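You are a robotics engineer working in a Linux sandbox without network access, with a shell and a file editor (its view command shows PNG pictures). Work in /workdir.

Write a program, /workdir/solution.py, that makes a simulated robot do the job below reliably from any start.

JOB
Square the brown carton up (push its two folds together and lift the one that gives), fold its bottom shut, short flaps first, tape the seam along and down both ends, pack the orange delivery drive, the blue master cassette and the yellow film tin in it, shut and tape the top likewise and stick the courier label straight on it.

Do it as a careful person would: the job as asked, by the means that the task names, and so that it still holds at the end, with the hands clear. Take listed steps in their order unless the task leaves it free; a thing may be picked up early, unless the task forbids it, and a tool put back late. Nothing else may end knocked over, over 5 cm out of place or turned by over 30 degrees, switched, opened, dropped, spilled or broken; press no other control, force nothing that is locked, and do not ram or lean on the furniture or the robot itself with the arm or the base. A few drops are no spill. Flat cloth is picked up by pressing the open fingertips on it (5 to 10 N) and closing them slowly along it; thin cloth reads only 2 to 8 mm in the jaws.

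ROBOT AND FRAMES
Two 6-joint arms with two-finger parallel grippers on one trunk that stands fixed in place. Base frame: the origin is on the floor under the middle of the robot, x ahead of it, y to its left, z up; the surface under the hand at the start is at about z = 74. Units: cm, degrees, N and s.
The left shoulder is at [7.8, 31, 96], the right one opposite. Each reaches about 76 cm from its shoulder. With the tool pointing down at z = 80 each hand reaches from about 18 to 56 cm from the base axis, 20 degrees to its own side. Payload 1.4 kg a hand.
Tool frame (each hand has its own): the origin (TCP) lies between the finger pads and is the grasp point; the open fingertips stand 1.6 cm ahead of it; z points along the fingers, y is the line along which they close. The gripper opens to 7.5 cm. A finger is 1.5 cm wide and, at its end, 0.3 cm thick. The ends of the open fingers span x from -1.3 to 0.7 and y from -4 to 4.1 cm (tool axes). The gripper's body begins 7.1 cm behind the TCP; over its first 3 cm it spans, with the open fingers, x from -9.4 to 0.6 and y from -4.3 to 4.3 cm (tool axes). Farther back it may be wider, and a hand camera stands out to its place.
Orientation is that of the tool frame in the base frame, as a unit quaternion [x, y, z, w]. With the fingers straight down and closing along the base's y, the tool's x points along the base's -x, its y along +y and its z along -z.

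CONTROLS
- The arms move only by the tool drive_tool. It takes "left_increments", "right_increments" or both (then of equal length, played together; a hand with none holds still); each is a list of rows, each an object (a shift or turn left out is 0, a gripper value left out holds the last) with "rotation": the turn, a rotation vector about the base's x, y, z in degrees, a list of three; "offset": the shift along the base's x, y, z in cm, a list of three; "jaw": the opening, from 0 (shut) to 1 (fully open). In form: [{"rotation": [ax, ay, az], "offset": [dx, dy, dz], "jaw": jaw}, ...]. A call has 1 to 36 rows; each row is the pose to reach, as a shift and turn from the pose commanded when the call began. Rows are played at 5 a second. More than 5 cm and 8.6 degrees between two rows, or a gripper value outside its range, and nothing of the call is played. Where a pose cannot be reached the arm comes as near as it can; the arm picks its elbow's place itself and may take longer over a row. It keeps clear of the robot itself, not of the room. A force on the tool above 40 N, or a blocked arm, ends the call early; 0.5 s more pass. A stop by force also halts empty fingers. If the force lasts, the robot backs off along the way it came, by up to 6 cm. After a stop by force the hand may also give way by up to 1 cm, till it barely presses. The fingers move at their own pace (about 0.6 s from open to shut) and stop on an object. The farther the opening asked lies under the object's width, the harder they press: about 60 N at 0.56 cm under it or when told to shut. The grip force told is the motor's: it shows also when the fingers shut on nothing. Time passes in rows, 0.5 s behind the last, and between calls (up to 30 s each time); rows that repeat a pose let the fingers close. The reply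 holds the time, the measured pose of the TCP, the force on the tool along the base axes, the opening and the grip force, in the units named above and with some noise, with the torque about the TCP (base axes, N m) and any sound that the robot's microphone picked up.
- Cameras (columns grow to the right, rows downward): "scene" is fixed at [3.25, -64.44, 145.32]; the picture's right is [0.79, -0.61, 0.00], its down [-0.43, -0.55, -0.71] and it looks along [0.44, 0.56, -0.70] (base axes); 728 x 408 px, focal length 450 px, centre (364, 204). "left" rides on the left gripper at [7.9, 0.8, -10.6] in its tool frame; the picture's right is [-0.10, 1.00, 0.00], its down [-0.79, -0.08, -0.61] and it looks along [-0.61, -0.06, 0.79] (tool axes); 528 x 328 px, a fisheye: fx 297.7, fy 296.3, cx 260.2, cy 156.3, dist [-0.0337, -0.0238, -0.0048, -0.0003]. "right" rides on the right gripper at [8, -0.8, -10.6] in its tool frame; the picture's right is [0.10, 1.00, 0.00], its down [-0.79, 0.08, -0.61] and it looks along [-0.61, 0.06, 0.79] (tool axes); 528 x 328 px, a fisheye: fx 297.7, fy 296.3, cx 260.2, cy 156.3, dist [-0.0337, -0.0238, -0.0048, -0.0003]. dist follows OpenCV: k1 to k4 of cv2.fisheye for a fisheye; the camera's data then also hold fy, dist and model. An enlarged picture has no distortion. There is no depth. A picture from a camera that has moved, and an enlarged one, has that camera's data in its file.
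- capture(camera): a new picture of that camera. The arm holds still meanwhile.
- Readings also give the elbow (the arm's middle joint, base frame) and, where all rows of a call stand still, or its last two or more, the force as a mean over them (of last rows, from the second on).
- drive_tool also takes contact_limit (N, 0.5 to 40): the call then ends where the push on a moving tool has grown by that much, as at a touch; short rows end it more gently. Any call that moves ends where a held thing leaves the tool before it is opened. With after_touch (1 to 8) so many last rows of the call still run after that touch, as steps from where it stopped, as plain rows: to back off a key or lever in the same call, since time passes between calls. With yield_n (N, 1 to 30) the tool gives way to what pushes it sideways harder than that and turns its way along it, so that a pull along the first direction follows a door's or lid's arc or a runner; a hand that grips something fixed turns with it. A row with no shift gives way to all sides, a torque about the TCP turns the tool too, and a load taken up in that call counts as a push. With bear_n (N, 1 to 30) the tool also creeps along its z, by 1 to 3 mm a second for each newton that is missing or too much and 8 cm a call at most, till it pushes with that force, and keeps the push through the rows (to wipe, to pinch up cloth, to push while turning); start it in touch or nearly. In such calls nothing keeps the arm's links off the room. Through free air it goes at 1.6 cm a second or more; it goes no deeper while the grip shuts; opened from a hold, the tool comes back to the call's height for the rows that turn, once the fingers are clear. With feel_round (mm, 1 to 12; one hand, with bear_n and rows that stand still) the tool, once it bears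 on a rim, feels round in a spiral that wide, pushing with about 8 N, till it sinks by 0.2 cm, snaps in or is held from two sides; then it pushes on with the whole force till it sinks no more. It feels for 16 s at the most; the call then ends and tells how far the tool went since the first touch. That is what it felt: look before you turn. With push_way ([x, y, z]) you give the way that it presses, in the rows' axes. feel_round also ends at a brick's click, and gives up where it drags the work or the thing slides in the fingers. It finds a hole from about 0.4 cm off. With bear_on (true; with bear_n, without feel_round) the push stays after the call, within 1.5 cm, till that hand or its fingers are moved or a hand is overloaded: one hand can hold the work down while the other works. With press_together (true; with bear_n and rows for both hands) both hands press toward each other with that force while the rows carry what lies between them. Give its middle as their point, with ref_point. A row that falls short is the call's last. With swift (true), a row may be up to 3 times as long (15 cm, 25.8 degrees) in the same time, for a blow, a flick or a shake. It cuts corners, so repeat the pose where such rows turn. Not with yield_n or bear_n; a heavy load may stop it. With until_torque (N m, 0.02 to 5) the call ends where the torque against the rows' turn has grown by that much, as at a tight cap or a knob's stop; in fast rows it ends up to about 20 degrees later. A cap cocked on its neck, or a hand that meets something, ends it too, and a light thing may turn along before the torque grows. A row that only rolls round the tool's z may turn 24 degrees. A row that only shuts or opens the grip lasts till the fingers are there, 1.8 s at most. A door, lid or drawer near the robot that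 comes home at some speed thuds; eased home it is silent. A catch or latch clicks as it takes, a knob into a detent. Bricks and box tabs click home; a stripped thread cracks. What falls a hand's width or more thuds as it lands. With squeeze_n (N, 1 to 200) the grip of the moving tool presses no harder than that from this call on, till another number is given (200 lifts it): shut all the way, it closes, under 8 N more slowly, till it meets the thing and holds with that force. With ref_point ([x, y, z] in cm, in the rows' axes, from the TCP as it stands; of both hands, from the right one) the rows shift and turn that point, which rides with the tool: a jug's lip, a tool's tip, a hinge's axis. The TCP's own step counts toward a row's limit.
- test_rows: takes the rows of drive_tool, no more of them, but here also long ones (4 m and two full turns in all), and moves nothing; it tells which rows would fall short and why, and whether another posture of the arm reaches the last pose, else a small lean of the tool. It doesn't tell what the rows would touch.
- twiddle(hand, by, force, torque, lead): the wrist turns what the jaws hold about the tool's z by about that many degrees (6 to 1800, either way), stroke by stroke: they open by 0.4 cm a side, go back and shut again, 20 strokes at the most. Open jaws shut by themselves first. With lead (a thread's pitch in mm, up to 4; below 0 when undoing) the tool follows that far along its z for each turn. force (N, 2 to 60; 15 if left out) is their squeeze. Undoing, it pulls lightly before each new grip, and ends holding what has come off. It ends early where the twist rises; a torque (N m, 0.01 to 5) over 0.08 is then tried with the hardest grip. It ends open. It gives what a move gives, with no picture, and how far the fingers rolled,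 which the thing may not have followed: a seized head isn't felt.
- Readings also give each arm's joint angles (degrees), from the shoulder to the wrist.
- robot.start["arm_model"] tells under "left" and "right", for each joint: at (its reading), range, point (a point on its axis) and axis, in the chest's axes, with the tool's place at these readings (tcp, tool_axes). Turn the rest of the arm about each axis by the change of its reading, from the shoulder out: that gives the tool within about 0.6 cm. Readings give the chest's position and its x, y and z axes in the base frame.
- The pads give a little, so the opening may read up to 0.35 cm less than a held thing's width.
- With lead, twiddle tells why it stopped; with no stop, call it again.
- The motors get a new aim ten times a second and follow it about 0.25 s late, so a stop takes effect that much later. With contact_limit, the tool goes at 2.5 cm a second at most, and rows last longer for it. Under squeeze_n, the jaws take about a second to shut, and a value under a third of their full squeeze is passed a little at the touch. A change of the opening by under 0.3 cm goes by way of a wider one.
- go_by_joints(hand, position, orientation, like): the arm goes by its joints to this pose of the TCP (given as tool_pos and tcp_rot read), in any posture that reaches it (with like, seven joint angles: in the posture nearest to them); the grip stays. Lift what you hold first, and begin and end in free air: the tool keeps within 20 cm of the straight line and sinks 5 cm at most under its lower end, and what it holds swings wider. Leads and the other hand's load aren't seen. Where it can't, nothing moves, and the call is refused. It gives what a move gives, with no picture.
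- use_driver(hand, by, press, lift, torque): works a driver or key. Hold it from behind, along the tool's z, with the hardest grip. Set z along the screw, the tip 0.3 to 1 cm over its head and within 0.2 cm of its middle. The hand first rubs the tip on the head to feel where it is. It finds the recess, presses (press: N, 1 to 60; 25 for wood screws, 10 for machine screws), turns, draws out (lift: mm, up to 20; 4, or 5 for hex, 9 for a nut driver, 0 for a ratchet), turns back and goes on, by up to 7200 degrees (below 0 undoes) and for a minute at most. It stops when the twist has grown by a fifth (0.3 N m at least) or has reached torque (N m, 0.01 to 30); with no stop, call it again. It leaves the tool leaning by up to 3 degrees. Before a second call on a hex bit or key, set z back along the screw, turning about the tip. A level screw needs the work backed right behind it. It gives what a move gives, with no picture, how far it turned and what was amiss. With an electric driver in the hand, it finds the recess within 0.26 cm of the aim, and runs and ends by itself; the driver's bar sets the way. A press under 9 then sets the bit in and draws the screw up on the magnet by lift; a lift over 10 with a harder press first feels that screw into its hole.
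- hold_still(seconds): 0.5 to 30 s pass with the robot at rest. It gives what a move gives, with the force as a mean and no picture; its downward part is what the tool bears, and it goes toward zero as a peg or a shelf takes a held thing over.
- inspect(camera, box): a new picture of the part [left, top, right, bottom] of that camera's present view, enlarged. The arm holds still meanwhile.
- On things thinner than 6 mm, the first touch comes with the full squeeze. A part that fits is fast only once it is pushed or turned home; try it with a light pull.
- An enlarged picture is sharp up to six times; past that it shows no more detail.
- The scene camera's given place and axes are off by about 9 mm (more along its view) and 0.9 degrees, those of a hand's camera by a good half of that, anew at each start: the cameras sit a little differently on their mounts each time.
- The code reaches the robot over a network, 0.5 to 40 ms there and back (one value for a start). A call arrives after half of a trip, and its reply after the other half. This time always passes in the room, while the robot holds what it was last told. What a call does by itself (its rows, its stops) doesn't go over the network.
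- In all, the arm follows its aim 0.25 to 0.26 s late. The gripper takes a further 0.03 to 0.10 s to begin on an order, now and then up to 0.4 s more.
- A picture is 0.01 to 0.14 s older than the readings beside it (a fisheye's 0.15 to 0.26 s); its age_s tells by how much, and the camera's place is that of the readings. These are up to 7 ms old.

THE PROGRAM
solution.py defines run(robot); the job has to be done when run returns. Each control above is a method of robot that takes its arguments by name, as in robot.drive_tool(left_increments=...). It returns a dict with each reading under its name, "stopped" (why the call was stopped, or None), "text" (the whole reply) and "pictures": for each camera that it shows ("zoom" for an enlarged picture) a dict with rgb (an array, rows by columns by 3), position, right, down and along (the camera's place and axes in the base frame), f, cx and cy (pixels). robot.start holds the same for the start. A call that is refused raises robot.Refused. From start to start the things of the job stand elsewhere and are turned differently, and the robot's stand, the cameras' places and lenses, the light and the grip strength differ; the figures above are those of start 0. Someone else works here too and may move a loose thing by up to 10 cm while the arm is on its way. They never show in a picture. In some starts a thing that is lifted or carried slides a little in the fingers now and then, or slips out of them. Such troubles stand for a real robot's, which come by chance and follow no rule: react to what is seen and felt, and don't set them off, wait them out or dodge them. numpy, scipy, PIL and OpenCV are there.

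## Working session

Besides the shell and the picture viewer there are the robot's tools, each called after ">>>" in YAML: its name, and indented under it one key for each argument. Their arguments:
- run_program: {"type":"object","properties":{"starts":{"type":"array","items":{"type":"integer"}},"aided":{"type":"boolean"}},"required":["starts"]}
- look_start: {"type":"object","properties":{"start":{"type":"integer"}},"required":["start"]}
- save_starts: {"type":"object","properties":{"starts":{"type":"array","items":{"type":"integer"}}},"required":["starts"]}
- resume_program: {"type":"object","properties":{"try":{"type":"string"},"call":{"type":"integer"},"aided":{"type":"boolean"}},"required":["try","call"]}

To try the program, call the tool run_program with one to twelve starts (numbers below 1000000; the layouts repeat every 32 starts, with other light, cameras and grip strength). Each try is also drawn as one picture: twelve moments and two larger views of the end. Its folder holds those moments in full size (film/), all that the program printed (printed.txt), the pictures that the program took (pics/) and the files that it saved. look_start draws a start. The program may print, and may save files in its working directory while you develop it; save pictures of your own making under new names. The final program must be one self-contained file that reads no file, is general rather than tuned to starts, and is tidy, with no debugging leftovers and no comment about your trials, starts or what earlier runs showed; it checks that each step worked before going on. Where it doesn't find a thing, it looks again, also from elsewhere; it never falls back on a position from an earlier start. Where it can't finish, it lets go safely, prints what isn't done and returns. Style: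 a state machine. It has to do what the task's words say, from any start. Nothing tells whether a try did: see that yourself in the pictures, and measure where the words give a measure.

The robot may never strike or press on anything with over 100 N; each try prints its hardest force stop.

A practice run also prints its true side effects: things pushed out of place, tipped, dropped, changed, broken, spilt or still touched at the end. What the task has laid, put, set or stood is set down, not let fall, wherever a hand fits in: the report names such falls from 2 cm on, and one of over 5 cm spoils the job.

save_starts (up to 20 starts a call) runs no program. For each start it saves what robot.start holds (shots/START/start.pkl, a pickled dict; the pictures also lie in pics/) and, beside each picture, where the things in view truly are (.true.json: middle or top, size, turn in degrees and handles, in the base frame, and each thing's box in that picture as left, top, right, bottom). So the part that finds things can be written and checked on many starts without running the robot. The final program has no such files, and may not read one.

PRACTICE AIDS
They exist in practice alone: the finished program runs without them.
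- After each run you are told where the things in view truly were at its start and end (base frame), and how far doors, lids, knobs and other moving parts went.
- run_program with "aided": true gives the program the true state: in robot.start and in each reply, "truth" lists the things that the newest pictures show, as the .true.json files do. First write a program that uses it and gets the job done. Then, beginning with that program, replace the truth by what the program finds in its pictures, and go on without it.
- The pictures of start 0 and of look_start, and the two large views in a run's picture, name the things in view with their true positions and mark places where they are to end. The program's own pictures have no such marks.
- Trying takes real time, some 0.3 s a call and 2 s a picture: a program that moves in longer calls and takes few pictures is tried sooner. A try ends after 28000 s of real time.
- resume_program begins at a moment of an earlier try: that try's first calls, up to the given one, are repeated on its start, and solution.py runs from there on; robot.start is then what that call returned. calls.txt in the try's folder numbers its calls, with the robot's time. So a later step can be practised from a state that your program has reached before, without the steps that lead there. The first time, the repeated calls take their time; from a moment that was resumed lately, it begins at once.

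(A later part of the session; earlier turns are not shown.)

```bash
cd /workdir && sed -n 401,760p src/f_job.py
```

```text
        raise Trouble("the folds did not give")

    def square_up(self):
        carton = self.carton
        anchor = carton.frame @ Pose(11.6 * X, turn(Z, -90))
        if carton.values[3] < carton.AJAR:
            self.pop(anchor)
        else:
            over, *steps = self.widening(anchor @ Pose(-0.6 * Y), carton.values[3])
            self.pilot.go(over, dict.fromkeys(HANDS, 0))
            self.arms.move(*steps, speed=6)
        carton.values[3] = carton.SLANTED
        self.eyes.locate(carton)
        if carton.values[3] < 35:
            raise Trouble("the carton did not open")
        return self.stand_up

    @staticmethod
    def clasping(frame, corner=48.0):
        """Steps that push the lying, slanted carton square by its short bottom flaps and clasp it there."""
        def step(angle, gap=0.0, push=0.0, tilt=-3):
            c, s, _ = spoke(angle)
            up, out = vec(0, -c, s), vec(0, s, c)
            left = vec(-7.4, 10, 0.35) + 5.0 * up + (0.55 + gap) * out
            edge = vec(-7.8, -10, 0.35) + 12.7 * up - 0.35 * out
            right = edge - (0, gap + (1.1 if tilt < 20 else 0.2), 2.6)
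            along = unit(left - (edge if tilt < 20 else right))
            return {"left": finger("left", left, 30, 35 + 0.62 * (angle - 48), -push * along),
                    "right": finger("right", right, 30, tilt, push * along)}

        return [within(frame, step(corner, 3.5)),
                within(frame, step(corner), *(step(angle, 0, 3.5) for angle in np.linspace(corner, 98, 5)), step(96, 0, 3.5, 65))]

    def stand_up(self):
        """Lift the carton by its short bottom flaps, so that it swings bottom up, and crease them to hold it square."""
        carton, arms = self.carton, self.arms
        frame = carton.frame @ Pose(R=turn(Z, -90))
        near, clasp = self.clasping(frame, carton.values[3])
        self.pilot.go(near[0], dict.fromkeys(HANDS, 0))
        arms.move(*clasp, speed=4)
        begin = Pose((arms.tip("left") + arms.tip("right")) / 2, frame.R)
        first = begin.inv() @ arms.tip("left")
        last = np.linalg.norm(first) * unit(vec(-2.2, 10, 0))
        end = level(*self.flat_place.p[:2], 0, 21.2)

        def holding(left, pitch, tilt=65, push=3.5, press=0.0):
            return {hand: finger(hand, side * left, pitch, tilt, -side * push * unit(left) - press * Z) for hand, side in SIDE.items()}

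        high = end.shifted(vec(-3.5, 0, 1.8))
        lift = [within(begin.toward(high, share), holding(np.linalg.norm(first) * unit(first + (last - first) * share ** 2),
                                                          30 - 15 * share))[0] for share in (0, 0.3, 0.6, 0.85, 1)]
        arms.move(*lift, speed=6, dwell=3)
        crease = [within(end.shifted(offset), holding(last, 15))[0] for offset in (-1.5 * X, -2 * Z)]
        for angle in (20, 40, 60, 80):
            c, s, _ = spoke(angle)
            crease += within(end.shifted((3.5 * c + 0.5 * s - 5.5) * Z), holding(last - 3.5 * s * Y, 15, 65 - 0.4 * angle, 5 * c, 4 * s))
        arms.move(*crease, speed=4)
        arms.move(*within(end, holding(last + 5 * Y, 15, 30, 0)), speed=6)
        carton.lying, carton.upper, carton.values = False, (25, 0), vec(*end.p[:2], 97, 100)
        self.eyes.locate(carton)
        if abs(carton.values[3] - 90) > 25:
            raise Trouble("the carton does not stand square")
        return self.short_flaps

    # ---- flaps

    def facing(self, yaw, height=0.0):
        """The standing carton's frame, by whichever end heads nearer to `yaw`."""
        x, y, own = self.carton.values[:3]
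        return level(x, y, yaw + wrap(own - yaw, 180), height)

    def short_flaps(self):
        """Bend the short flaps far in, one while the other keeps the carton square, so that they spring back level."""
        carton, arms = self.carton, self.arms
        frame = self.facing(90, carton.waist + carton.SHORT_HINGE) @ Pose(R=turn(Z, -90))
        rest = carton.upper[0]

        def plan(hand, pitch):
            def on(angle, push=0.0, gap=0.0):
                c, s, _ = spoke(angle)
                normal = vec(0, c, s)
                at = vec(-1.5, 10.17 - 5.6 * s, 5.6 * c) + (0.4 + gap) * normal
                return {hand: mirrored(at, pitch, np.interp(angle, (25, 90, 155), (40, 18, 7)), -push * normal)[hand]}

            fold = [on(angle, min(0.25 * (angle - rest), 5.5)) for angle in np.linspace(rest, 120, 8)]
            bend, wait = [on(138, 5.5), on(156, 6), on(156, 6), on(138, 4), on(120, 2.5)], [on(120, 4)] * 5
            return within(frame, on(rest, 0, 3), *fold, *(bend + wait if hand == "left" else wait + bend), on(95), on(75), on(75, 0, 9))

        steps = self.pilot.pair(plan, self.pilot.solids(carton), pitch=(18, 24, 30, 36))
        self.pilot.go(steps[0], dict.fromkeys(HANDS, 0))
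        for phase in (steps[1:11], steps[11:16], steps[16:]):
            arms.move(*phase, speed=6)
        carton.upper, carton.values[3] = (88, 0), 90
        self.eyes.locate(carton)
        return self.long_flaps

    def swing(self, place, tolerance=(2.0, 6.0)):
        """Pinch a long flap and slide the standing carton round to a place."""
        carton, arms = self.carton, self.arms
        for _ in range(4):
            begin = self.facing(heading(place.R[:, 0]))
            if (begin.gap(place) < tolerance).all():
                return
            least = wrap(heading(place.R[:, 0]) - heading(begin.R[:, 0]))

            def plan(hand, side, back, lean, pitch, angle):
                hold = Pose((0, side * 6.67, carton.lid + 4.4), turn(Z, back) @ turn(Y, -lean) @ DOWN)
                way = [Pose(begin.toward(place, share).p, turn(Z, share * angle) @ begin.R) @ hold for share in np.linspace(0, 1, 7)]
                first, last = (Pose(pose.p + 5 * Z, turn(spoke(self.pilot.outward(hand, pose.p) - 90), pitch) @ pose.R)
                               for pose in (way[0], way[-1]))
                return [{hand: pose} for pose in (first, *way, last)]

            steps = self.pilot.steps(plan, self.pilot.solids(carton), hand=("right", "left"), side=(1, -1), back=(0, 180),
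                                     lean=(0, 15, -15, 30, -30), pitch=(10, 25), angle=(least, least - math.copysign(180, least)))
            (hand,) = steps[0]
            self.pilot.park(OTHER[hand])
            self.pilot.go(steps[0], {hand: 4.5})
            arms.move(steps[1], speed=6)
            arms.move(jaws={hand: 0})
            arms.move(*steps[2:-1], spin=30, speed=10)
            arms.move(jaws={hand: 3.5})
            arms.move(steps[-1], speed=8)
            carton.values[:3] = *place.p[:2], heading(place.R[:, 0])
            self.eyes.locate(carton)
        raise Trouble("the carton did not slide to its place")

    def long_flaps(self):
        """Fold both long flaps down and leave the left hand's open fingers across the seam."""
        carton, arms = self.carton, self.arms
        self.swing(self.tape_place)
        lid = self.facing(0, carton.lid)

        def plan(hand, pitch, tilt, x):
            def on(angle, gap=0.0):
                c, s, _ = spoke(angle)
                normal = vec(0, c, s)
                at = vec(x, 6.67 - 5.4 * s, 5.4 * c - 0.18) + (0.4 + gap) * normal
                return {hand: mirrored(at, pitch, tilt - angle * 20 / 90, -min(0.3 * angle, 7.5) * normal)[hand]}
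            return within(lid, on(0, 2.5), *(on(angle) for angle in (0, 10, 25, 40, 55, 70, 80, 90)))

        steps = self.pilot.pair(plan, self.pilot.solids(carton), pitch=(15, 25, 35, 45, 55), tilt=(48,), x=(0, -2, -4))
        self.pilot.go(steps[0], dict.fromkeys(HANDS, 0))
        arms.move(*steps[1:], speed=4)
        if any((lid.inv() @ arms.tip(hand))[2] > 1.8 for hand in HANDS):
            raise Trouble("the long flaps did not go down")
        carton.upper = (90, 90)

        def spread(y, z, press=0.0):
            return {"left": finger("left", (-4.3, y, z), 33, 0, -press * Z)}

        keep = finger("right", lid.inv() @ arms.tip("right"), 10, 52, -8.5 * Z)
        arms.move(*within(lid, {"left": finger("left", (-2, 4.3, 7.5), 35, 20), "right": keep}))
        arms.move(*within(lid, spread(1.8, 6.5)), jaws={"left": 3.6})
        arms.move(*within(lid, spread(1.3, 4), spread(0.1, 2.5, 5), spread(-0.3, 0.5, 8), spread(-0.1, 0.5, 22)), speed=4)
        arms.move(*within(lid, {"right": finger("right", (0, -10, 6), 10, 52)}))
        return self.take_gun

    # ---- taping

    def slide_gun(self, goal):
        """Slide the gun round over the table by its handle."""
        gun, arms = self.gun, self.arms
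        self.grasp_gun(Gun.SLIDING_HOLD)
        way = [gun.frame.toward(goal, share) @ Gun.SLIDING_HOLD for share in np.linspace(0, 1, 6)]
        arms.move(*({"right": Pose(pose.p, pose.R, 3 * Z, Gun.SLIDING_HOLD.inv() @ Gun.MIDDLE)} for pose in way), {"right": way[-1]})
        arms.move(jaws={"right": 5})
        arms.move({"right": way[-1].shifted(7 * Z)})
        gun.values[:] = *goal.p[:2], heading(goal.R[:, 0])
        self.eyes.locate(gun, ["right"])

    def grasp_gun(self, hold):
        steps = self.come_to(self.gun, "right", lambda: within(self.gun.frame, {"right": hold.shifted(9 * Z)}, {"right": hold}), 6)
        self.arms.move(steps[1], speed=8)
        self.arms.move(jaws={"right": 0})
        if not 1.7 < self.arms.width("right") < 2.7:
            raise Trouble("the tape gun's handle is not in the fingers")

    def take_gun(self):
        """Take the gun with the camera on the roller's side, turning it on the table first if the wrist needs that."""
        gun, arms, pilot = self.gun, self.arms, self.pilot
        self.eyes.locate(gun, ["right"])

        def plan(yaw, nearer):
            hold = level(gun.values[0] - nearer, gun.values[1], yaw) @ Gun.TAPING_HOLD
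            return [{"right": hold}, {"right": hold.shifted(7 * Z)}]

        if pilot.choose(plan, yaw=[gun.values[2]], nearer=[0])[1] < 0:
            choice, _ = pilot.choose(plan, yaw=range(30, 75, 10), nearer=(0, 2, 4, 6, 8))
            self.slide_gun(level(gun.values[0] - choice["nearer"], gun.values[1], choice["yaw"]))
        self.grasp_gun(Gun.TAPING_HOLD)
        hold, to_tool = arms.aim["right"], Gun.TAPING_HOLD.inv()
        arms.load["right"] = (Gun.WEIGHT, to_tool @ Gun.MIDDLE)
        pilot.things.remove(gun)
        pilot.cargo["right"] = np.column_stack([to_tool @ [(0, 0, 2.9), Gun.ROLLER, (-17.5, -2.5, 2.9)], (6.0, 3.0, 2.0)])
        arms.move({"right": hold.shifted(Z)}, {"right": hold.shifted(9 * Z)}, speed=8)
        return self.tape

    def tape(self):
        """Roll tape up the far end, along the seam and down the near end, and tip the gun to cut it."""
        carton, arms, pilot = self.carton, self.arms, self.pilot
        lid = self.facing(0, carton.lid)
        taper, bare = Taper(arms, lid), self.eyes.look(["left"])
        pilot.go(taper.step(11, 7, 8))
        arms.move(taper.far_steps()[0], speed=6)
        taper.sight(*bare, *self.eyes.look(["left"]))
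        taper.up_far_end()
        taper.along((9.0, 7.7, 6.3, 5.0))

        def aside(yaw, pitch):
            return within(lid, {"left": finger("left", (0, 17, 7), pitch, 0, yaw=yaw)})

        arms.move(*within(lid, *({"left": finger("left", at, pitch)} for at, pitch in (((-5, 0, 0.5), 33), ((-6, 2, 3), 40), ((-6, 9, 3), 40)))), speed=8)
        arms.move(*pilot.steps(aside, pilot.solids(), yaw=(-30, -15, 0), pitch=(35, 45)))
        taper.along(np.linspace(3.1, -9.2, 7))

        def steady(**values):
            return [{**left, **right} for right in [{}] + taper.near_steps() for left in taper.steadying(**values)]

        steadying = pilot.steps(steady, x=(1, 3, -1, 5), yaw=(0, -20, 20), tilt=(35, 28, 42))[:3]
        arms.move(*steadying, speed=10, jaws={"left": 0})
        taper.down_near_end()
        arms.move(*steadying[::-1], speed=10)
        return self.lay_gun_down

    def lay_gun_down(self):
        gun, arms, pilot = self.gun, self.arms, self.pilot
        hold = gun.frame @ Gun.TAPING_HOLD
        pilot.park("left")
        pilot.go({"right": hold.shifted(7 * Z)})
        arms.move({"right": hold}, speed=6)
        arms.load["right"], pilot.cargo["right"] = (0.0, NOTHING), np.empty((0, 4))
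        arms.move({"right": hold})
        arms.move(jaws={"right": 5})
        pilot.things.append(gun)
        arms.move({"right": hold.shifted(7 * Z)})
        self.eyes.locate(self.carton)
        return self.take_label if self.carton.floored else self.turn_over

    # ---- turning over and packing

    def turn_over(self):
        """Lift the carton by the long flaps that it stands on, so that it swings round, and set it on its bottom."""
        carton, arms = self.carton, self.arms
        begin, others = self.facing(0), self.pilot.solids(carton)
        swept = slab(range(0, 19, 2), (-8, 0, 8), [5])
        frame = max((level(*begin.p[:2], yaw) for yaw in (0, -10, -20, -30)), key=lambda f: min(others.distance(f @ swept).min(), 0))

        def plan(hand, pitch, tilt):
            def at(x, z, push=4.0, gap=0.0):
                return {hand: mirrored(vec(x, 7.1 + gap, z), pitch, tilt, -push * Y)[hand]}

            return (within(begin, at(-2, 3.8, 0, 3), at(-2, 3.8, 0), at(-2, 3.8)) +
                    within(frame, at(-2, 3.8), at(-1, 7), at(0, 10.5), at(-2, 13), at(-2, 16), at(0, 19), at(2, 19), at(2, 12.7),
                           at(2, 12.7, 0), at(2, 13, 0, 3.5)))

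        steps = self.pilot.pair(plan, others, pitch=(15, 25, 35, 45, 55), tilt=(60, 55, 50))
        self.pilot.go(steps[0], dict.fromkeys(HANDS, 0))
        arms.move(*steps[1:], speed=5)
        carton.floored, carton.upper = True, (0, 0)
        self.eyes.locate(carton)
        return self.pack

    def lowering(self, item, frame):
        """Steps that take an item into the carton, the hand leaning to keep its camera and wrist off the flaps."""
        end = np.sign(item.place)
        x = end * max(abs(item.place), 2.5)
        return within(frame, *({"left": finger("left", (x, -1.1, z), -12 if item.layer else -17, -11 * end, yaw=90 + 90 * end)}
                               for z in (20, 6 + item.layer, 2.1 + item.layer)))

    def pack(self):
        """Put the next item into the carton."""
        carton, arms, pilot, item = self.carton, self.arms, self.pilot, self.unpacked[0]
        self.swing(self.pack_place, (3.0, 10.0))
        pilot.park("right")
        self.eyes.locate(item, ["left"])
        self.make_handy(item, [carton.frame @ slab((-10.5, 10.5), (-7, 7), (0, 9))])
        frame = self.facing(heading(self.pack_place.R[:, 0]))
        over, low, down = self.lowering(item, frame)
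        offset = max(2.5 - abs(item.place), 0)

        def plan(yaw, lean):
            return within(item.frame @ Pose(R=turn(Z, yaw)), *({"left": finger("left", (-offset, 0, z), -lean)} for z in (5, 0.45)))

        above, grasp = self.come_to(item, "left", lambda: pilot.steps(
            plan, pilot.solids(item), OPENING, yaw=range(0, 360, 45 if item.round else 180),
            lean=np.arange(12 if item.layer else 17, -4, -2.5)), OPENING)
        arms.move(grasp, speed=6)
        arms.move(jaws={"left": 0}, squeeze_n=30)
        arms.move(above, speed=8)
        if abs(arms.width("left") - item.width) > 0.7:
            raise Trouble(f"the {item.name} is not in the fingers")
        pilot.things.remove(item)
        pilot.cargo["left"] = np.array([(x - offset, 0, 1.0, 2.5) for x in (3 - item.length / 2, item.length / 2 - 3)])
        pilot.go(over)
        arms.move(low, speed=10)
        arms.move(down, speed=4)
        arms.move(jaws={"left": item.width + 1.0}, squeeze_n=200)
        pilot.cargo["left"] = np.empty((0, 4))
        arms.move(low, over, speed=10)
        self.eyes.look(["left"])
        self.unpacked.remove(item)
        self.eyes.locate(carton)
        return self.pack if self.unpacked else self.short_flaps

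    # ---- label, and tidying up

    def take_label(self):
        arms, pilot = self.arms, self.pilot
        self.eyes.locate(self.feeder, ["left"])

        def plan(pitch, tilt):
            return within(self.feeder.frame, *({"left": finger("left", (x, 0, z), pitch, tilt, roll=-90)}
                                               for x, z in ((-8, 8), (-3.8, 7.5), (-6.8, 9), (-11, 14))))

        choice, _ = pilot.choose(plan, pilot.solids(self.feeder), 3.4, pitch=(65, 60, 55), tilt=(10, 20, 30, 40, 0))
        before, edge, *away = plan(**choice)
        self.label_tilt = choice["tilt"]
        pilot.go(before, {"left": 3.4})
        arms.move(edge, speed=5)
        arms.move(jaws={"left": 0})
        arms.move(*away, speed=4)
        pilot.cargo["left"] = np.array([(0, 0, z, 4.0) for z in (4, 8)])
        return self.stick_label

    def stick_label(self):
        arms, pilot = self.arms, self.pilot
        lid = self.facing(0, self.carton.lid)

        def left(x, z, pitch=64):
            return {"left": lid @ finger("left", (x, 0, z), pitch, self.label_tilt, roll=-90)}

        def right(x, z, press=0.0):
            return {"right": lid @ finger("right", (x, 0, z), 35, 0, -press * Z, yaw=65)}

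        pilot.go(left(-2, 8))
        self.eyes.lookout({"right": lid @ vec(2, 0, 5)}, 7)
        arms.move(left(-2, 4.5), left(-3.1, 1.6), speed=3)
        pilot.cargo["left"] = np.zeros((1, 4))
        pilot.go(right(4, 4), {"right": 0})
        pilot.cargo["left"] = np.empty((0, 4))
        arms.move(right(4, 0.3), right(4, 0.3, 8), speed=5)
        arms.move(left(-3.1, 1.8), jaws={"left": 1.1}, dwell=3)
        arms.move(left(-5.4, 2.2), left(-8, 2.5), left(-10, 5), speed=4)
        pilot.park("left")
        arms.move(right(4, 0.3), right(4, 3), right(-3, 3), right(-3, 0.3), right(-3, 0.3, 8), right(-3, 0.3), right(-3, 5), speed=8)
        self.eyes.locate(self.carton)
        return self.tidy

    def tidy(self):
        """Slide the gun back to where it lay and take the hands away."""
        self.eyes.locate(self.gun, ["right"])
        if (self.gun.frame.gap(self.gun_home) > (2.5, 12)).any():
            self.slide_gun(self.gun_home)
        self.pilot.park()
        return None


def run(robot):
    Job(robot).run()
```

```bash
cd /workdir && cat src/z_dev.py exp/a2.py; cat tools/ed.py tools/logs.sh
```

```text
# ---------------- development only ----------------
import pickle, os, time, glob
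np.set_printoptions(precision=2, suppress=True, linewidth=200)
_LOG = None
def log(*a):
    global _LOG
    if _LOG is None: _LOG = open('log.txt', 'a')
    print(*a, file=_LOG, flush=True)

class Spy:
    """Wraps robot: numbers calls, keeps truth, saves everything."""
    def __init__(self, robot, resume=None):
        self._r = robot; self.Refused = robot.Refused; self.start = dict(robot.start); self.n = 0
        self.T = {}; self.rec = []; self.saved = None
        if resume:
            d = glob.glob('/workdir/runs/%03d_start%s' % (resume[0], resume[2]))[0]; self.n = resume[1]
            self.rec = [r for r in pickle.load(open(d + '/rec.pkl', 'rb')) if r['n'] <= self.n]
            if 'arm_model' not in self.start: self.start['arm_model'] = self.rec[0]['reply']['arm_model']
            for r in self.rec:
                self._truth(r['reply'])
            for r in self.rec[::-1]:
                if 'left_tool_pos' in r['reply']:
                    for k, v in r['reply'].items(): self.start.setdefault(k, v)
                    break
            self.saved = next((r['state'] for r in self.rec[::-1] if 'state' in r), None); self.exact = 'state' in self.rec[-1]
        else:
            self.rec.append(dict(n=0, name='start', args={}, reply=self._strip(self.start)))
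        self._truth(self.start)
    def _strip(self, r):
        r = dict(r); r['pictures'] = {c: {k: v for k, v in p.items() if k != 'rgb'} for c, p in r.get('pictures', {}).items()}
        return r
    def _truth(self, r):
        self.fresh = set()
        for t in r.get('truth', []) or []:
            n = t['name'].replace('brown carton ', '').replace('brown ', ''); self.T[n] = t; self.fresh.add(n)
    def __getattr__(self, name):
        f = getattr(self._r, name)
        def call(**k):
            try: r = f(**k)
            except self.Refused as e:
                self.n += 1; log('REFUSED', name, e); raise
            self.n += 1; self._truth(r)
            self.rec.append(dict(n=self.n, name=name, args=k, reply=self._strip(r)))
            for c, p in r.get('pictures', {}).items():
                os.makedirs('my', exist_ok=True); cv2.imwrite('my/%03d_%s.png' % (self.n, k.get('camera', c)), p['rgb'][:, :, ::-1])
            if r.get('stopped'): log('  #%d stopped: %s' % (self.n, r['stopped']))
            for line in r['text'].split('\n'):
                if not line.startswith(('t:', 'left_', 'right_', 'chest', 'taken', 'stops so far', 'heard: rip')) and 'joints allow' not in line and 'times; it' not in line and line != r.get('stopped'): log('  #%d' % self.n, line[:200])
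            return r
        return call
    def save(self):
        pickle.dump(self.rec, open('rec.pkl', 'wb'))
    def carton(self):
        T = self.T
        def a(n): return ('%d' % T[n]['now'] + ('' if n in self.fresh else '?')) if n in T else '-'
        if 'left wall' not in T: return ''
        try: B, th = true_box(T, self.fresh)
        except Exception: return 'box?'
        return ('box %s y%.0f r%.0f p%.0f th%.0f bot %s top %s' % (','.join('%.1f' % x for x in B.p), heading(B.R[:, 0]) - 90, math.degrees(math.asin(B.R[2, 0])), math.degrees(math.atan2(B.R[2, 1], B.R[2, 2])), th,
            '/'.join(a(w + ' bottom flap') for w in ('left', 'right', 'front', 'back')), '/'.join(a(w + ' top flap') for w in ('left', 'right', 'front', 'back')))).replace('/-', '/0', 2 * ('right top flap' not in T)).replace('/0?', '/0').replace(' 0?', ' 0').replace(' bot 0/0/0/0', '').replace(' top 0/0/0/0', '')

def proj(p,P):
    d=P-p['position']; z=d@p['along']; return p['cx']+p['f']*(d@p['right'])/z, p['cy']+p['f']*(d@p['down'])/z
def snap(s,c,cm=22):
    sc=s.rec[0]['reply']['pictures']['scene']; c=np.array(c,float)
    w=min(203,cm*sc['f']/((c-sc['position'])@sc['along']))
    u,v=proj(sc,c); u=min(max(u,w*1.78),728-w*1.78); v=min(max(v,w),408-w)
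    return s.inspect(camera='scene',box=[int(u-w*1.78),int(v-w),int(u+w*1.78),int(v+w)])

def true_box(T, names=None):
    """Carton frame from truth: x to left wall, y front->back, z to top; origin at centre. Returns pose, shear angle."""
    names = names if names is not None else T
    th = next((T[w]['now'] if w != 'back wall' else 180 - T[w]['now'] for w in ('left wall', 'right wall', 'back wall') if w in names), T['left wall']['now'])
    d = vec(-math.cos(math.radians(th)), math.sin(math.radians(th)), 0); n = vec(d[1], -d[0], 0)
    mid = {'front': -6.5 * d - .175 * Y, 'back': 6.5 * d + .175 * Y, 'left': 10 * X + .175 * n, 'right': -10 * X - .175 * n}
    a, b = [], []
    for k, m in mid.items():
        w = 'carton' if k == 'front' else k + ' wall'
        if w in names: a.append(m); b.append(T[w]['centre'])
        for e, sg in (('top', 1), ('bottom', -1)):
            f = '%s %s flap' % (k, e)
            if f in names: a.append(m + sg * (4.8 if k in ('front', 'back') else 4.45) * Z); b.append(T[f]['pivot'])
    a, b = np.array(a), np.array(b)
    R = Rotation.align_vectors(b - b.mean(0), a - a.mean(0))[0].as_matrix()
    return Pose(b.mean(0) - R @ a.mean(0), R), th


def f1(v, n=1): return ','.join('%.*f' % (n, x) for x in v)
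TRUE_NAME = {'delivery drive': 'orange delivery drive', 'film tin': 'yellow film tin', 'master cassette': 'blue master cassette', 'tape gun': 'red tape gun'}
def true_values(T, fresh, thing, lying=None):
    if thing.name == 'carton':
        try: B, th = true_box(T, fresh); assert len([n for n in fresh if 'flap' in n or 'wall' in n]) > 3
        except Exception: B, th = true_box(T)
        if thing.lying if lying is None else lying: return vec(*(B @ (-6.5 * spoke(180 - th)))[:2], heading(B.R[:, 0]), th)
        fl = [T.get('%s %s flap' % (w, 'top' if B.R[2, 2] > 0 else 'bottom'), {'now': 0})['now'] for w in ('left', 'right', 'front', 'back')]
        flip = thing.values is not None and abs(wrap(thing.values[2] - heading(B.R[:, 0]))) > 90
        return vec(*B.p[:2], heading(B.R[:, 0]) + 180 * flip, th if B.R[2, 2] > 0 else 180 - th, *fl[:2][::1 - 2 * flip], (fl[2] + fl[3]) / 2)
    if thing.name == 'label feeder':
        t = T.setdefault('label0', T['courier label']); return vec(*t['centre'][:2], t['yaw'] + 90)
    t = T[TRUE_NAME[thing.name]]; p = np.array(t['centre'], float)
    if thing.name == 'tape gun': p = p + turn(Z, t['yaw']) @ vec(3.4, .85, 0)
    return vec(*p[:2], t.get('yaw', 0))

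def status(job, tag=''):
    A = job.arms; s = A.robot; t = '#%d t%.0f %s ' % (s.n, A.reading['t'], tag)
    try: B, th = true_box(s.T, s.fresh)
    except Exception: B = Pose()
    if abs(B.R[2, 2]) > 0.97: B = Pose(B.p + 4.98 * Z, turn(Z, wrap(heading(B.R[:, 0]) - 30, 180) + 30))
    for h in HANDS:
        gun = A.load[h][0] > 3; pt = Gun.TAPING_HOLD.inv() @ Gun.ROLLER if gun else TIP; p = B.inv() @ (A.pose(h) @ pt)
        if np.linalg.norm(p) < 25: t += '%s[%s] F%s w%.1f| ' % (h[0].upper(), f1(p), f1(B.R.T @ A.push(h, pt), 1 if gun else 0), A.width(h))
        if gun and 'red tape gun' in s.fresh:
            t += '%s ' % (A.reading.get('heard') or ''); g = s.T['red tape gun']; c = np.array(g['centre']); E = A.pose(h) @ Gun.TAPING_HOLD.inv()
            R = Rotation.align_vectors([unit(c - g['handles'][0])], [E.R @ unit(vec(9.35, 1.75, 0))])[0].as_matrix() @ E.R
            t += 'true %s a%.0f| ' % (f1(B.inv() @ (c + R @ vec(14.1, -5, 0))), heading((-R[2, 0], R[:, 0] @ B.R[:, 0])))
    log(t, s.carton())

def snapshot(job, state):
    A = job.arms; s, r, mv = A.robot, A.reading, A.__dict__.pop('move', None); A.robot = A.reading = None
    def enc(o):
        if isinstance(o, Pose): return ('Pose', o.__dict__)
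        if isinstance(o, Thing): return ('Thing', o.name)
        if isinstance(o, dict): return {k: enc(v) for k, v in o.items()}
        if isinstance(o, list): return [enc(v) for v in o]
        return o
    plain = lambda o: {k: enc(v) for k, v in o.__dict__.items() if not isinstance(v, (Arms, Pilot, Eyes)) and k not in ('robot', 'reading', 'model', 'gaps') and not callable(v)}
    d = dict(state=state, job=plain(job), arms=plain(A), pilot=plain(job.pilot), eyes=plain(job.eyes), bias={h: A.model[h].bias for h in HANDS},
             things={t.name: {k: v for k, v in t.__dict__.items() if k in ('values', 'lying', 'floored', 'upper', 'base')} for t in all_things(job)})
    s.rec[-1]['state'] = pickle.dumps(d); A.robot, A.reading = s, r
    if mv: A.move = mv
def all_things(job): return [v for v in job.__dict__.values() if isinstance(v, Thing)] + job.items
def restore(job, saved):
    d = pickle.loads(saved); names = {t.name: t for t in all_things(job)}
    def dec(o):
        if isinstance(o, tuple) and len(o) == 2 and isinstance(o[0], str): return Pose(**o[1]) if o[0] == 'Pose' else names[o[1]]
        if isinstance(o, dict): return {k: dec(v) for k, v in o.items()}
        if isinstance(o, list): return [dec(v) for v in o]
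        return o
    for k, o in (('job', job), ('arms', job.arms), ('pilot', job.pilot), ('eyes', job.eyes)): o.__dict__.update(dec(d[k]))
    for h in HANDS: job.arms.model[h].bias = d['bias'][h]
    for n, v in d['things'].items(): names[n].__dict__.update(v)
    A = job.arms; c = job.carton
    if 'upper' in c.__dict__:
        u = c.__dict__.pop('upper')
        if not c.lying: c.values = np.r_[c.values[:4], u[0], u[0], u[1]]
    if not A.robot.exact:
        rec = A.robot.rec
        for r in rec[max(k for k, r in enumerate(rec) if 'state' in r) + 1:]:
            for h in HANDS:
                if h + '_increments' in r['args']:
                    row, y = r['args'][h + '_increments'][-1], r['reply']; A.sent[h] = Pose(A.sent[h].p + row['offset'], from_rotvec(row['rotation']) @ A.sent[h].R)
                    if y['stopped']: A.sent[h] = Pose(y[h + '_tool_pos'], Rotation.from_quat(y[h + '_tcp_rot']).as_matrix())
        for h in HANDS:
            pt = Gun.TAPING_HOLD.inv() @ Gun.ROLLER if A.load[h][0] > 3 else TIP; P = A.pose(h); A.aim[h] = Pose(P.p, P.R, A.push(h, pt), pt)
    return d['state']

def trace_moves(job, states):
    A = job.arms; inner = A.move
    def move(*a, **k):
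        import sys; f = sys._getframe(1).f_code.co_name
        for part in ([[x] for x in a] if f + '+' in states and a else [a]):
            try: inner(*part, **k)
            finally:
                if f in states or f + '+' in states: status(job, f[:5])
    A.move = move

def drive(job, state, until=None):
    """Plain loop over the states, without retries."""
    while state:
        t0 = time.process_time(); name = state.__name__; state = state()
        status(job, '== %s cpu%.0f' % (name, time.process_time() - t0)); snapshot(job, state and state.__name__)
        if not REPLICA: job.arms.robot.save()
        if until and until(job, name): break

_choose = Pilot.choose
def _logged_choose(self, plan, *a, **k):
    import sys; choice, room = _choose(self, plan, *a, **k)
    if room < float(OPT.get('room', 0)): log('  ROOM %.1f' % room, plan.__qualname__.replace('.<locals>', '')[4:], {n: v if isinstance(v, str) else np.round(v).tolist() for n, v in choice.items()})
    return choice, room
Pilot.choose = _logged_choose
OPT = {}

_way = Pilot.way
def _logged_way(self, hand, *a):
    r = _way(self, hand, *a); self._lacks = getattr(self, '_lacks', {}); self._lacks[id(r[0][0])] = r[1]; return r
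Pilot.way = _logged_way
_go = Pilot.go
def _logged_go(self, *a, **k):
    import sys; A = self.arms; own = A.__dict__.get('move'); inner = A.move; who = sys._getframe(1).f_code.co_name
    def move(*steps, **kw):
        (h, p), = steps[0].items(); lack = self._lacks.get(id(p), 0)
        if lack > 3: log('  #%d LACK %.0f' % (A.robot.n, lack), who, h)
        inner(*steps, **kw)
    A.move = move
    try: _go(self, *a, **k)
    finally:
        del A.move; self.__dict__.pop('_lacks', None)
        if own: A.move = own
Pilot.go = _logged_go
# whole job with real vision; logs errors against the truth (if aided)
import functools, builtins
def instrument(job,s):
    E=job.eyes; aided=bool(s.T); inner=E.measure; fit=E.fit; F=[]
    def f(*a): r=fit(*a); F.append(r); return r
    def measure(t,views,*a):
        F.clear(); ok=inner(t,views,*a); sh,v=max(F,key=lambda r:r[0]); e=0*v
        if aided:
            try: e=v-true_values(s.T,s.fresh,t); e[2]=wrap(e[2],180)*(t.name!='film tin')
            except Exception: pass
        if not ok or sh<.5 or (abs(e)>vec(2.5,1.5,5,6)[:len(e)]).any(): log('  #%d see %s %s %.2f err %s'%(s.n,t.name.split()[-1],'' if ok else 'NO',sh,f1(e)))
        print(s.n,t.name,'%.2f'%sh,f1(e),file=open('shares.txt','a'))
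        return ok
    E.measure,E.fit=measure,f
    sight=Taper.sight
    def logged(self,*views):
        before=self.lid; sight(self,*views); log('  #%d sight shift %.1f roller'%(s.n,(before.inv()@self.lid.p)[1]),f1(self.roller())); aided and status(job,'  ')
    Taper.sight=logged; check=Taper.check
    Taper.check=staticmethod(lambda u,n,w:(log('  #%d'%s.n,w,''.join('.x'[int(k)] for k in u)),check(u,n,w)))
    globals()['print']=lambda *a,**k: builtins.print(*a,**k) if 'file' in k else (log('!! #%d'%s.n,*a),aided and ':' in str(a[0]) and 'Not done' not in a[0] and status(job,'  '))
    def wrapstate(name):
        g=getattr(job,name)
        @functools.wraps(g)
        def state():
            t0=time.process_time(); nxt=g()
            if aided: status(job,'== %s'%name)
            else: log('#%d t%.0f == %s'%(s.n,job.arms.reading['t'],name))
            snapshot(job,nxt and nxt.__name__); s.save()
            if name=='plan': log('  front %.0f flat'%E.front,f1(job.flat_place.p[:2],0),'tape',f1(job.tape_place.p[:2],0),'%.0f'%heading(job.tape_place.R[:,0]),'pack',f1(job.pack_place.p[:2],0),'%.0f'%heading(job.pack_place.R[:,0]))
            if name=='pack' and aided:
                B,_=true_box(s.T,s.fresh); log('  ',[f1(B.inv()@s.T[TRUE_NAME[t.name]]['centre'])+' t%.0f'%s.T[TRUE_NAME[t.name]]['tilt'] for t in job.items if t not in job.unpacked])
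            if name in OPT.get('v','').split(','): snap(s,job.carton.bounds()[0],18)
            return None if name==OPT.get('u') else nxt
        setattr(job,name,state)
    for n in STATES: 
        if hasattr(job,n): wrapstate(n)
    if 'r' in OPT:
        left=[int(OPT['r'])]; rec=job.recover
        def recover(*a):
            left[0]-=1
            if left[0]<0: snap(s,job.carton.bounds()[0],25); return False
            return rec(*a)
        job.recover=recover
STATES='survey plan clear lay_out square_up stand_up short_flaps long_flaps take_gun tape lay_gun_down turn_over pack take_label stick_label tidy'.split()
def main(s):
    job=Job(s); instrument(job,s); trace_moves(job,OPT.get('t','').split(','))
    if s.saved: name=restore(job,s.saved); job.survey=getattr(job,OPT.get('s') or name)
    job.run(); log('cpu %.0f'%time.process_time())
def sub(f,a,b):
    f=__import__('glob').glob('/workdir/src/%s_*.py'%f)[0] if len(f)==1 else f
    s=open(f).read(); assert s.count(a)==1,(f,a[:60],s.count(a)); open(f,'w').write(s.replace(a,b))
def between(f,a,b,new):
    """replace from the start of a up to (not including) b"""
    f=__import__('glob').glob('/workdir/src/%s_*.py'%f)[0] if len(f)==1 else f
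    s=open(f).read(); assert s.count(a)==1,(f,a,s.count(a)); i=s.index(a); j=s.index(b,i+len(a)) if b else len(s); open(f,'w').write(s[:i]+new+s[j:])
#!/bin/bash
# logs.sh [run] [grep -v pattern]: logs of all starts of a run
cd /workdir; r=${1:-$(ls runs | tail -1 | cut -c1-3)}; date +%H:%M
for d in runs/${r}_*; do echo "--- $d"; grep -v -E "${2:-^$}" $d/log.txt | cut -c1-190; done
```

```bash
cd /workdir; cat tools/su.py; cat tools/play.py | head -70
```

```text
exec(open('/workdir/tools/play.py').read())
import re
def su(run,st,a=None,n=9):
    P=Play(run,st); L=open(rundir((run,st))+'/log.txt').read()
    a=a or int(re.findall(r'#(\d+) t\d+ == square_up',L)[-1]); P.state(a); print('start',st)
    for k in range(a+1,a+n):
        r=P.rec.get(k)
        if not r or r['name']!='drive_tool': continue
        A=P.A; A.reading=y=r['reply']; P.T=T=truth_upto(P.rec,k); P.fresh=set(truth_of(r))
        B,th=true_box(T,P.fresh); d=spoke(180-th); n_=vec(d[1],-d[0],0); s=''
        for h in HANDS:
            p=B.inv()@A.tip(h)-SIDE[h]*10*X; s+=' %s(a%.1f o%.1f s%.1f)'%(h[0],p@d,SIDE[h]*p@n_-.35,-p[2]-4.45)
        print('#%d'%k,s,Spy.carton(P))
if __name__=='__main__':
  for st in (4,9,10): su(68,st)
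exec(open('/workdir/tools/lib.py').read())
class Play:
    """A recorded run: views by call number."""
    def __init__(s,run,st):
        s.key=(run,st); s.rec=load_rec(s.key); s.start=dict(s.rec[0]['reply']); d=rundir(s.key)
        s.start['pictures']={c:dict(p,rgb=cv2.imread(next(f for f in (d+'/my/000_%s.png'%c,'/workdir/shots/%d/pics/000_%s.png'%(st,c)) if os.path.exists(f)))[:,:,::-1].copy()) for c,p in s.start['pictures'].items()}
        s.job=Job(s); s.E=s.job.eyes; s.A=s.job.arms; s.first=[s.E.view(c,p) for c,p in s.start['pictures'].items()]
        s.shots=[k for k,r in s.rec.items() if r['name'] in('capture','inspect')]; s.at=0
    def view(s,k):
        s.A.reading=next(s.rec[j]['reply'] for j in range(k,-1,-1) if j in s.rec and 'left_tool_pos' in s.rec[j]['reply'])
        return s.E.view(s.rec[k]['args']['camera'],load_pic(s.key,k,s.rec))
    def truth(s,thing,k=9999):
        T=truth_upto(s.rec,k); T['label0']=next(truth_of(r)['courier label'] for r in s.rec.values() if 'courier label' in truth_of(r))
        return true_values(T,set(truth_of(s.rec[k])) if k in s.rec else T,thing)
    def state(s,k):
        s.exact=True; return restore(s.job,next(s.rec[j]['state'] for j in range(k,-1,-1) if j in s.rec and 'state' in s.rec[j]))
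    def feed(s):
        def look(cams):
            out=[s.view(k) for k in s.shots[s.at:s.at+len(cams)]]; s.at+=len(cams); return out
        s.E.look=look; s.job.pilot.go=lambda *a,**k:None
def show(s,parts,txt='',size=200):
    V=s.view; im=V.rgb[:,:,::-1].copy(); im[V.seen==0]//=2; k=size/im.shape[0]; im=cv2.resize(im,None,fx=k,fy=k,interpolation=cv2.INTER_AREA)
    for (_,ch),col in zip(s.patches,((0,255,0),(255,0,255))):
        m=cv2.resize(s.silhouette(parts,ch,s.shift)[0],im.shape[1::-1]); cv2.drawContours(im,cv2.findContours(m,cv2.RETR_LIST,cv2.CHAIN_APPROX_NONE)[0],-1,col,1)
    cv2.putText(im,txt,(2,12),0,.45,(0,255,255)); return im
KEEP=[]; _refine=refine
def refine(sightings,shape,*a,**k):
    r=_refine(sightings,shape,*a,**k); KEEP.append((sightings,shape(r[0]),r[1])); return r
def trace(run,st,a,b,k0=None):
    P=Play(run,st); P.state(k0 or b); P.T={}
    for k in range(a,b+1):
        r=P.rec.get(k)
        if not r or r['name']!='drive_tool': continue
        P.A.reading=r['reply']; P.n=k; P.T=truth_upto(P.rec,k); P.fresh=set(truth_of(r)); y=r['reply']
        print('#%d n%d'%(k,max(len(r['args'].get(h+'_increments',[])) for h in HANDS)),*['%s %s F%s'%(h[0],f1(P.A.tip(h)-74*Z),f1(y[h+'_force'],0)) for h in HANDS],Spy.carton(P),y.get('heard') or '')
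def guntrace(run,st,a,b):
    P=Play(run,st); P.state(b)
    for k in range(a,b+1):
        r=P.rec.get(k)
        if not r or r['name']!='drive_tool' or 'red tape gun' not in truth_of(r): continue
        A=P.A; A.reading=r['reply']; T=truth_upto(P.rec,k); g=T['red tape gun']; c=np.array(g['centre']); E=A.pose('right')@Gun.TAPING_HOLD.inv()
        B,_=true_box(T); B=Pose(B.p+4.98*Z,turn(Z,wrap(heading(B.R[:,0])-30,180)+30)); d=E.R.T@(c-g['handles'][0])
        R=Rotation.align_vectors([unit(c-g['handles'][0])],[E.R@unit(vec(9.35,1.75,0))])[0].as_matrix()@E.R
        print('#%d'%k,'read',f1(B.inv()@(E@Gun.ROLLER)),'true',f1(B.inv()@(c+R@vec(14.1,-5,0))),'handle',f1(E.inv()@g['handles'][0]),'dir %.1f %.1f'%(heading(d)-10.6,heading(d[::2])),'w%.2f'%A.width('right'),'g%.0f'%r['reply']['right_grip_force'],r['reply'].get('heard') or '')
```

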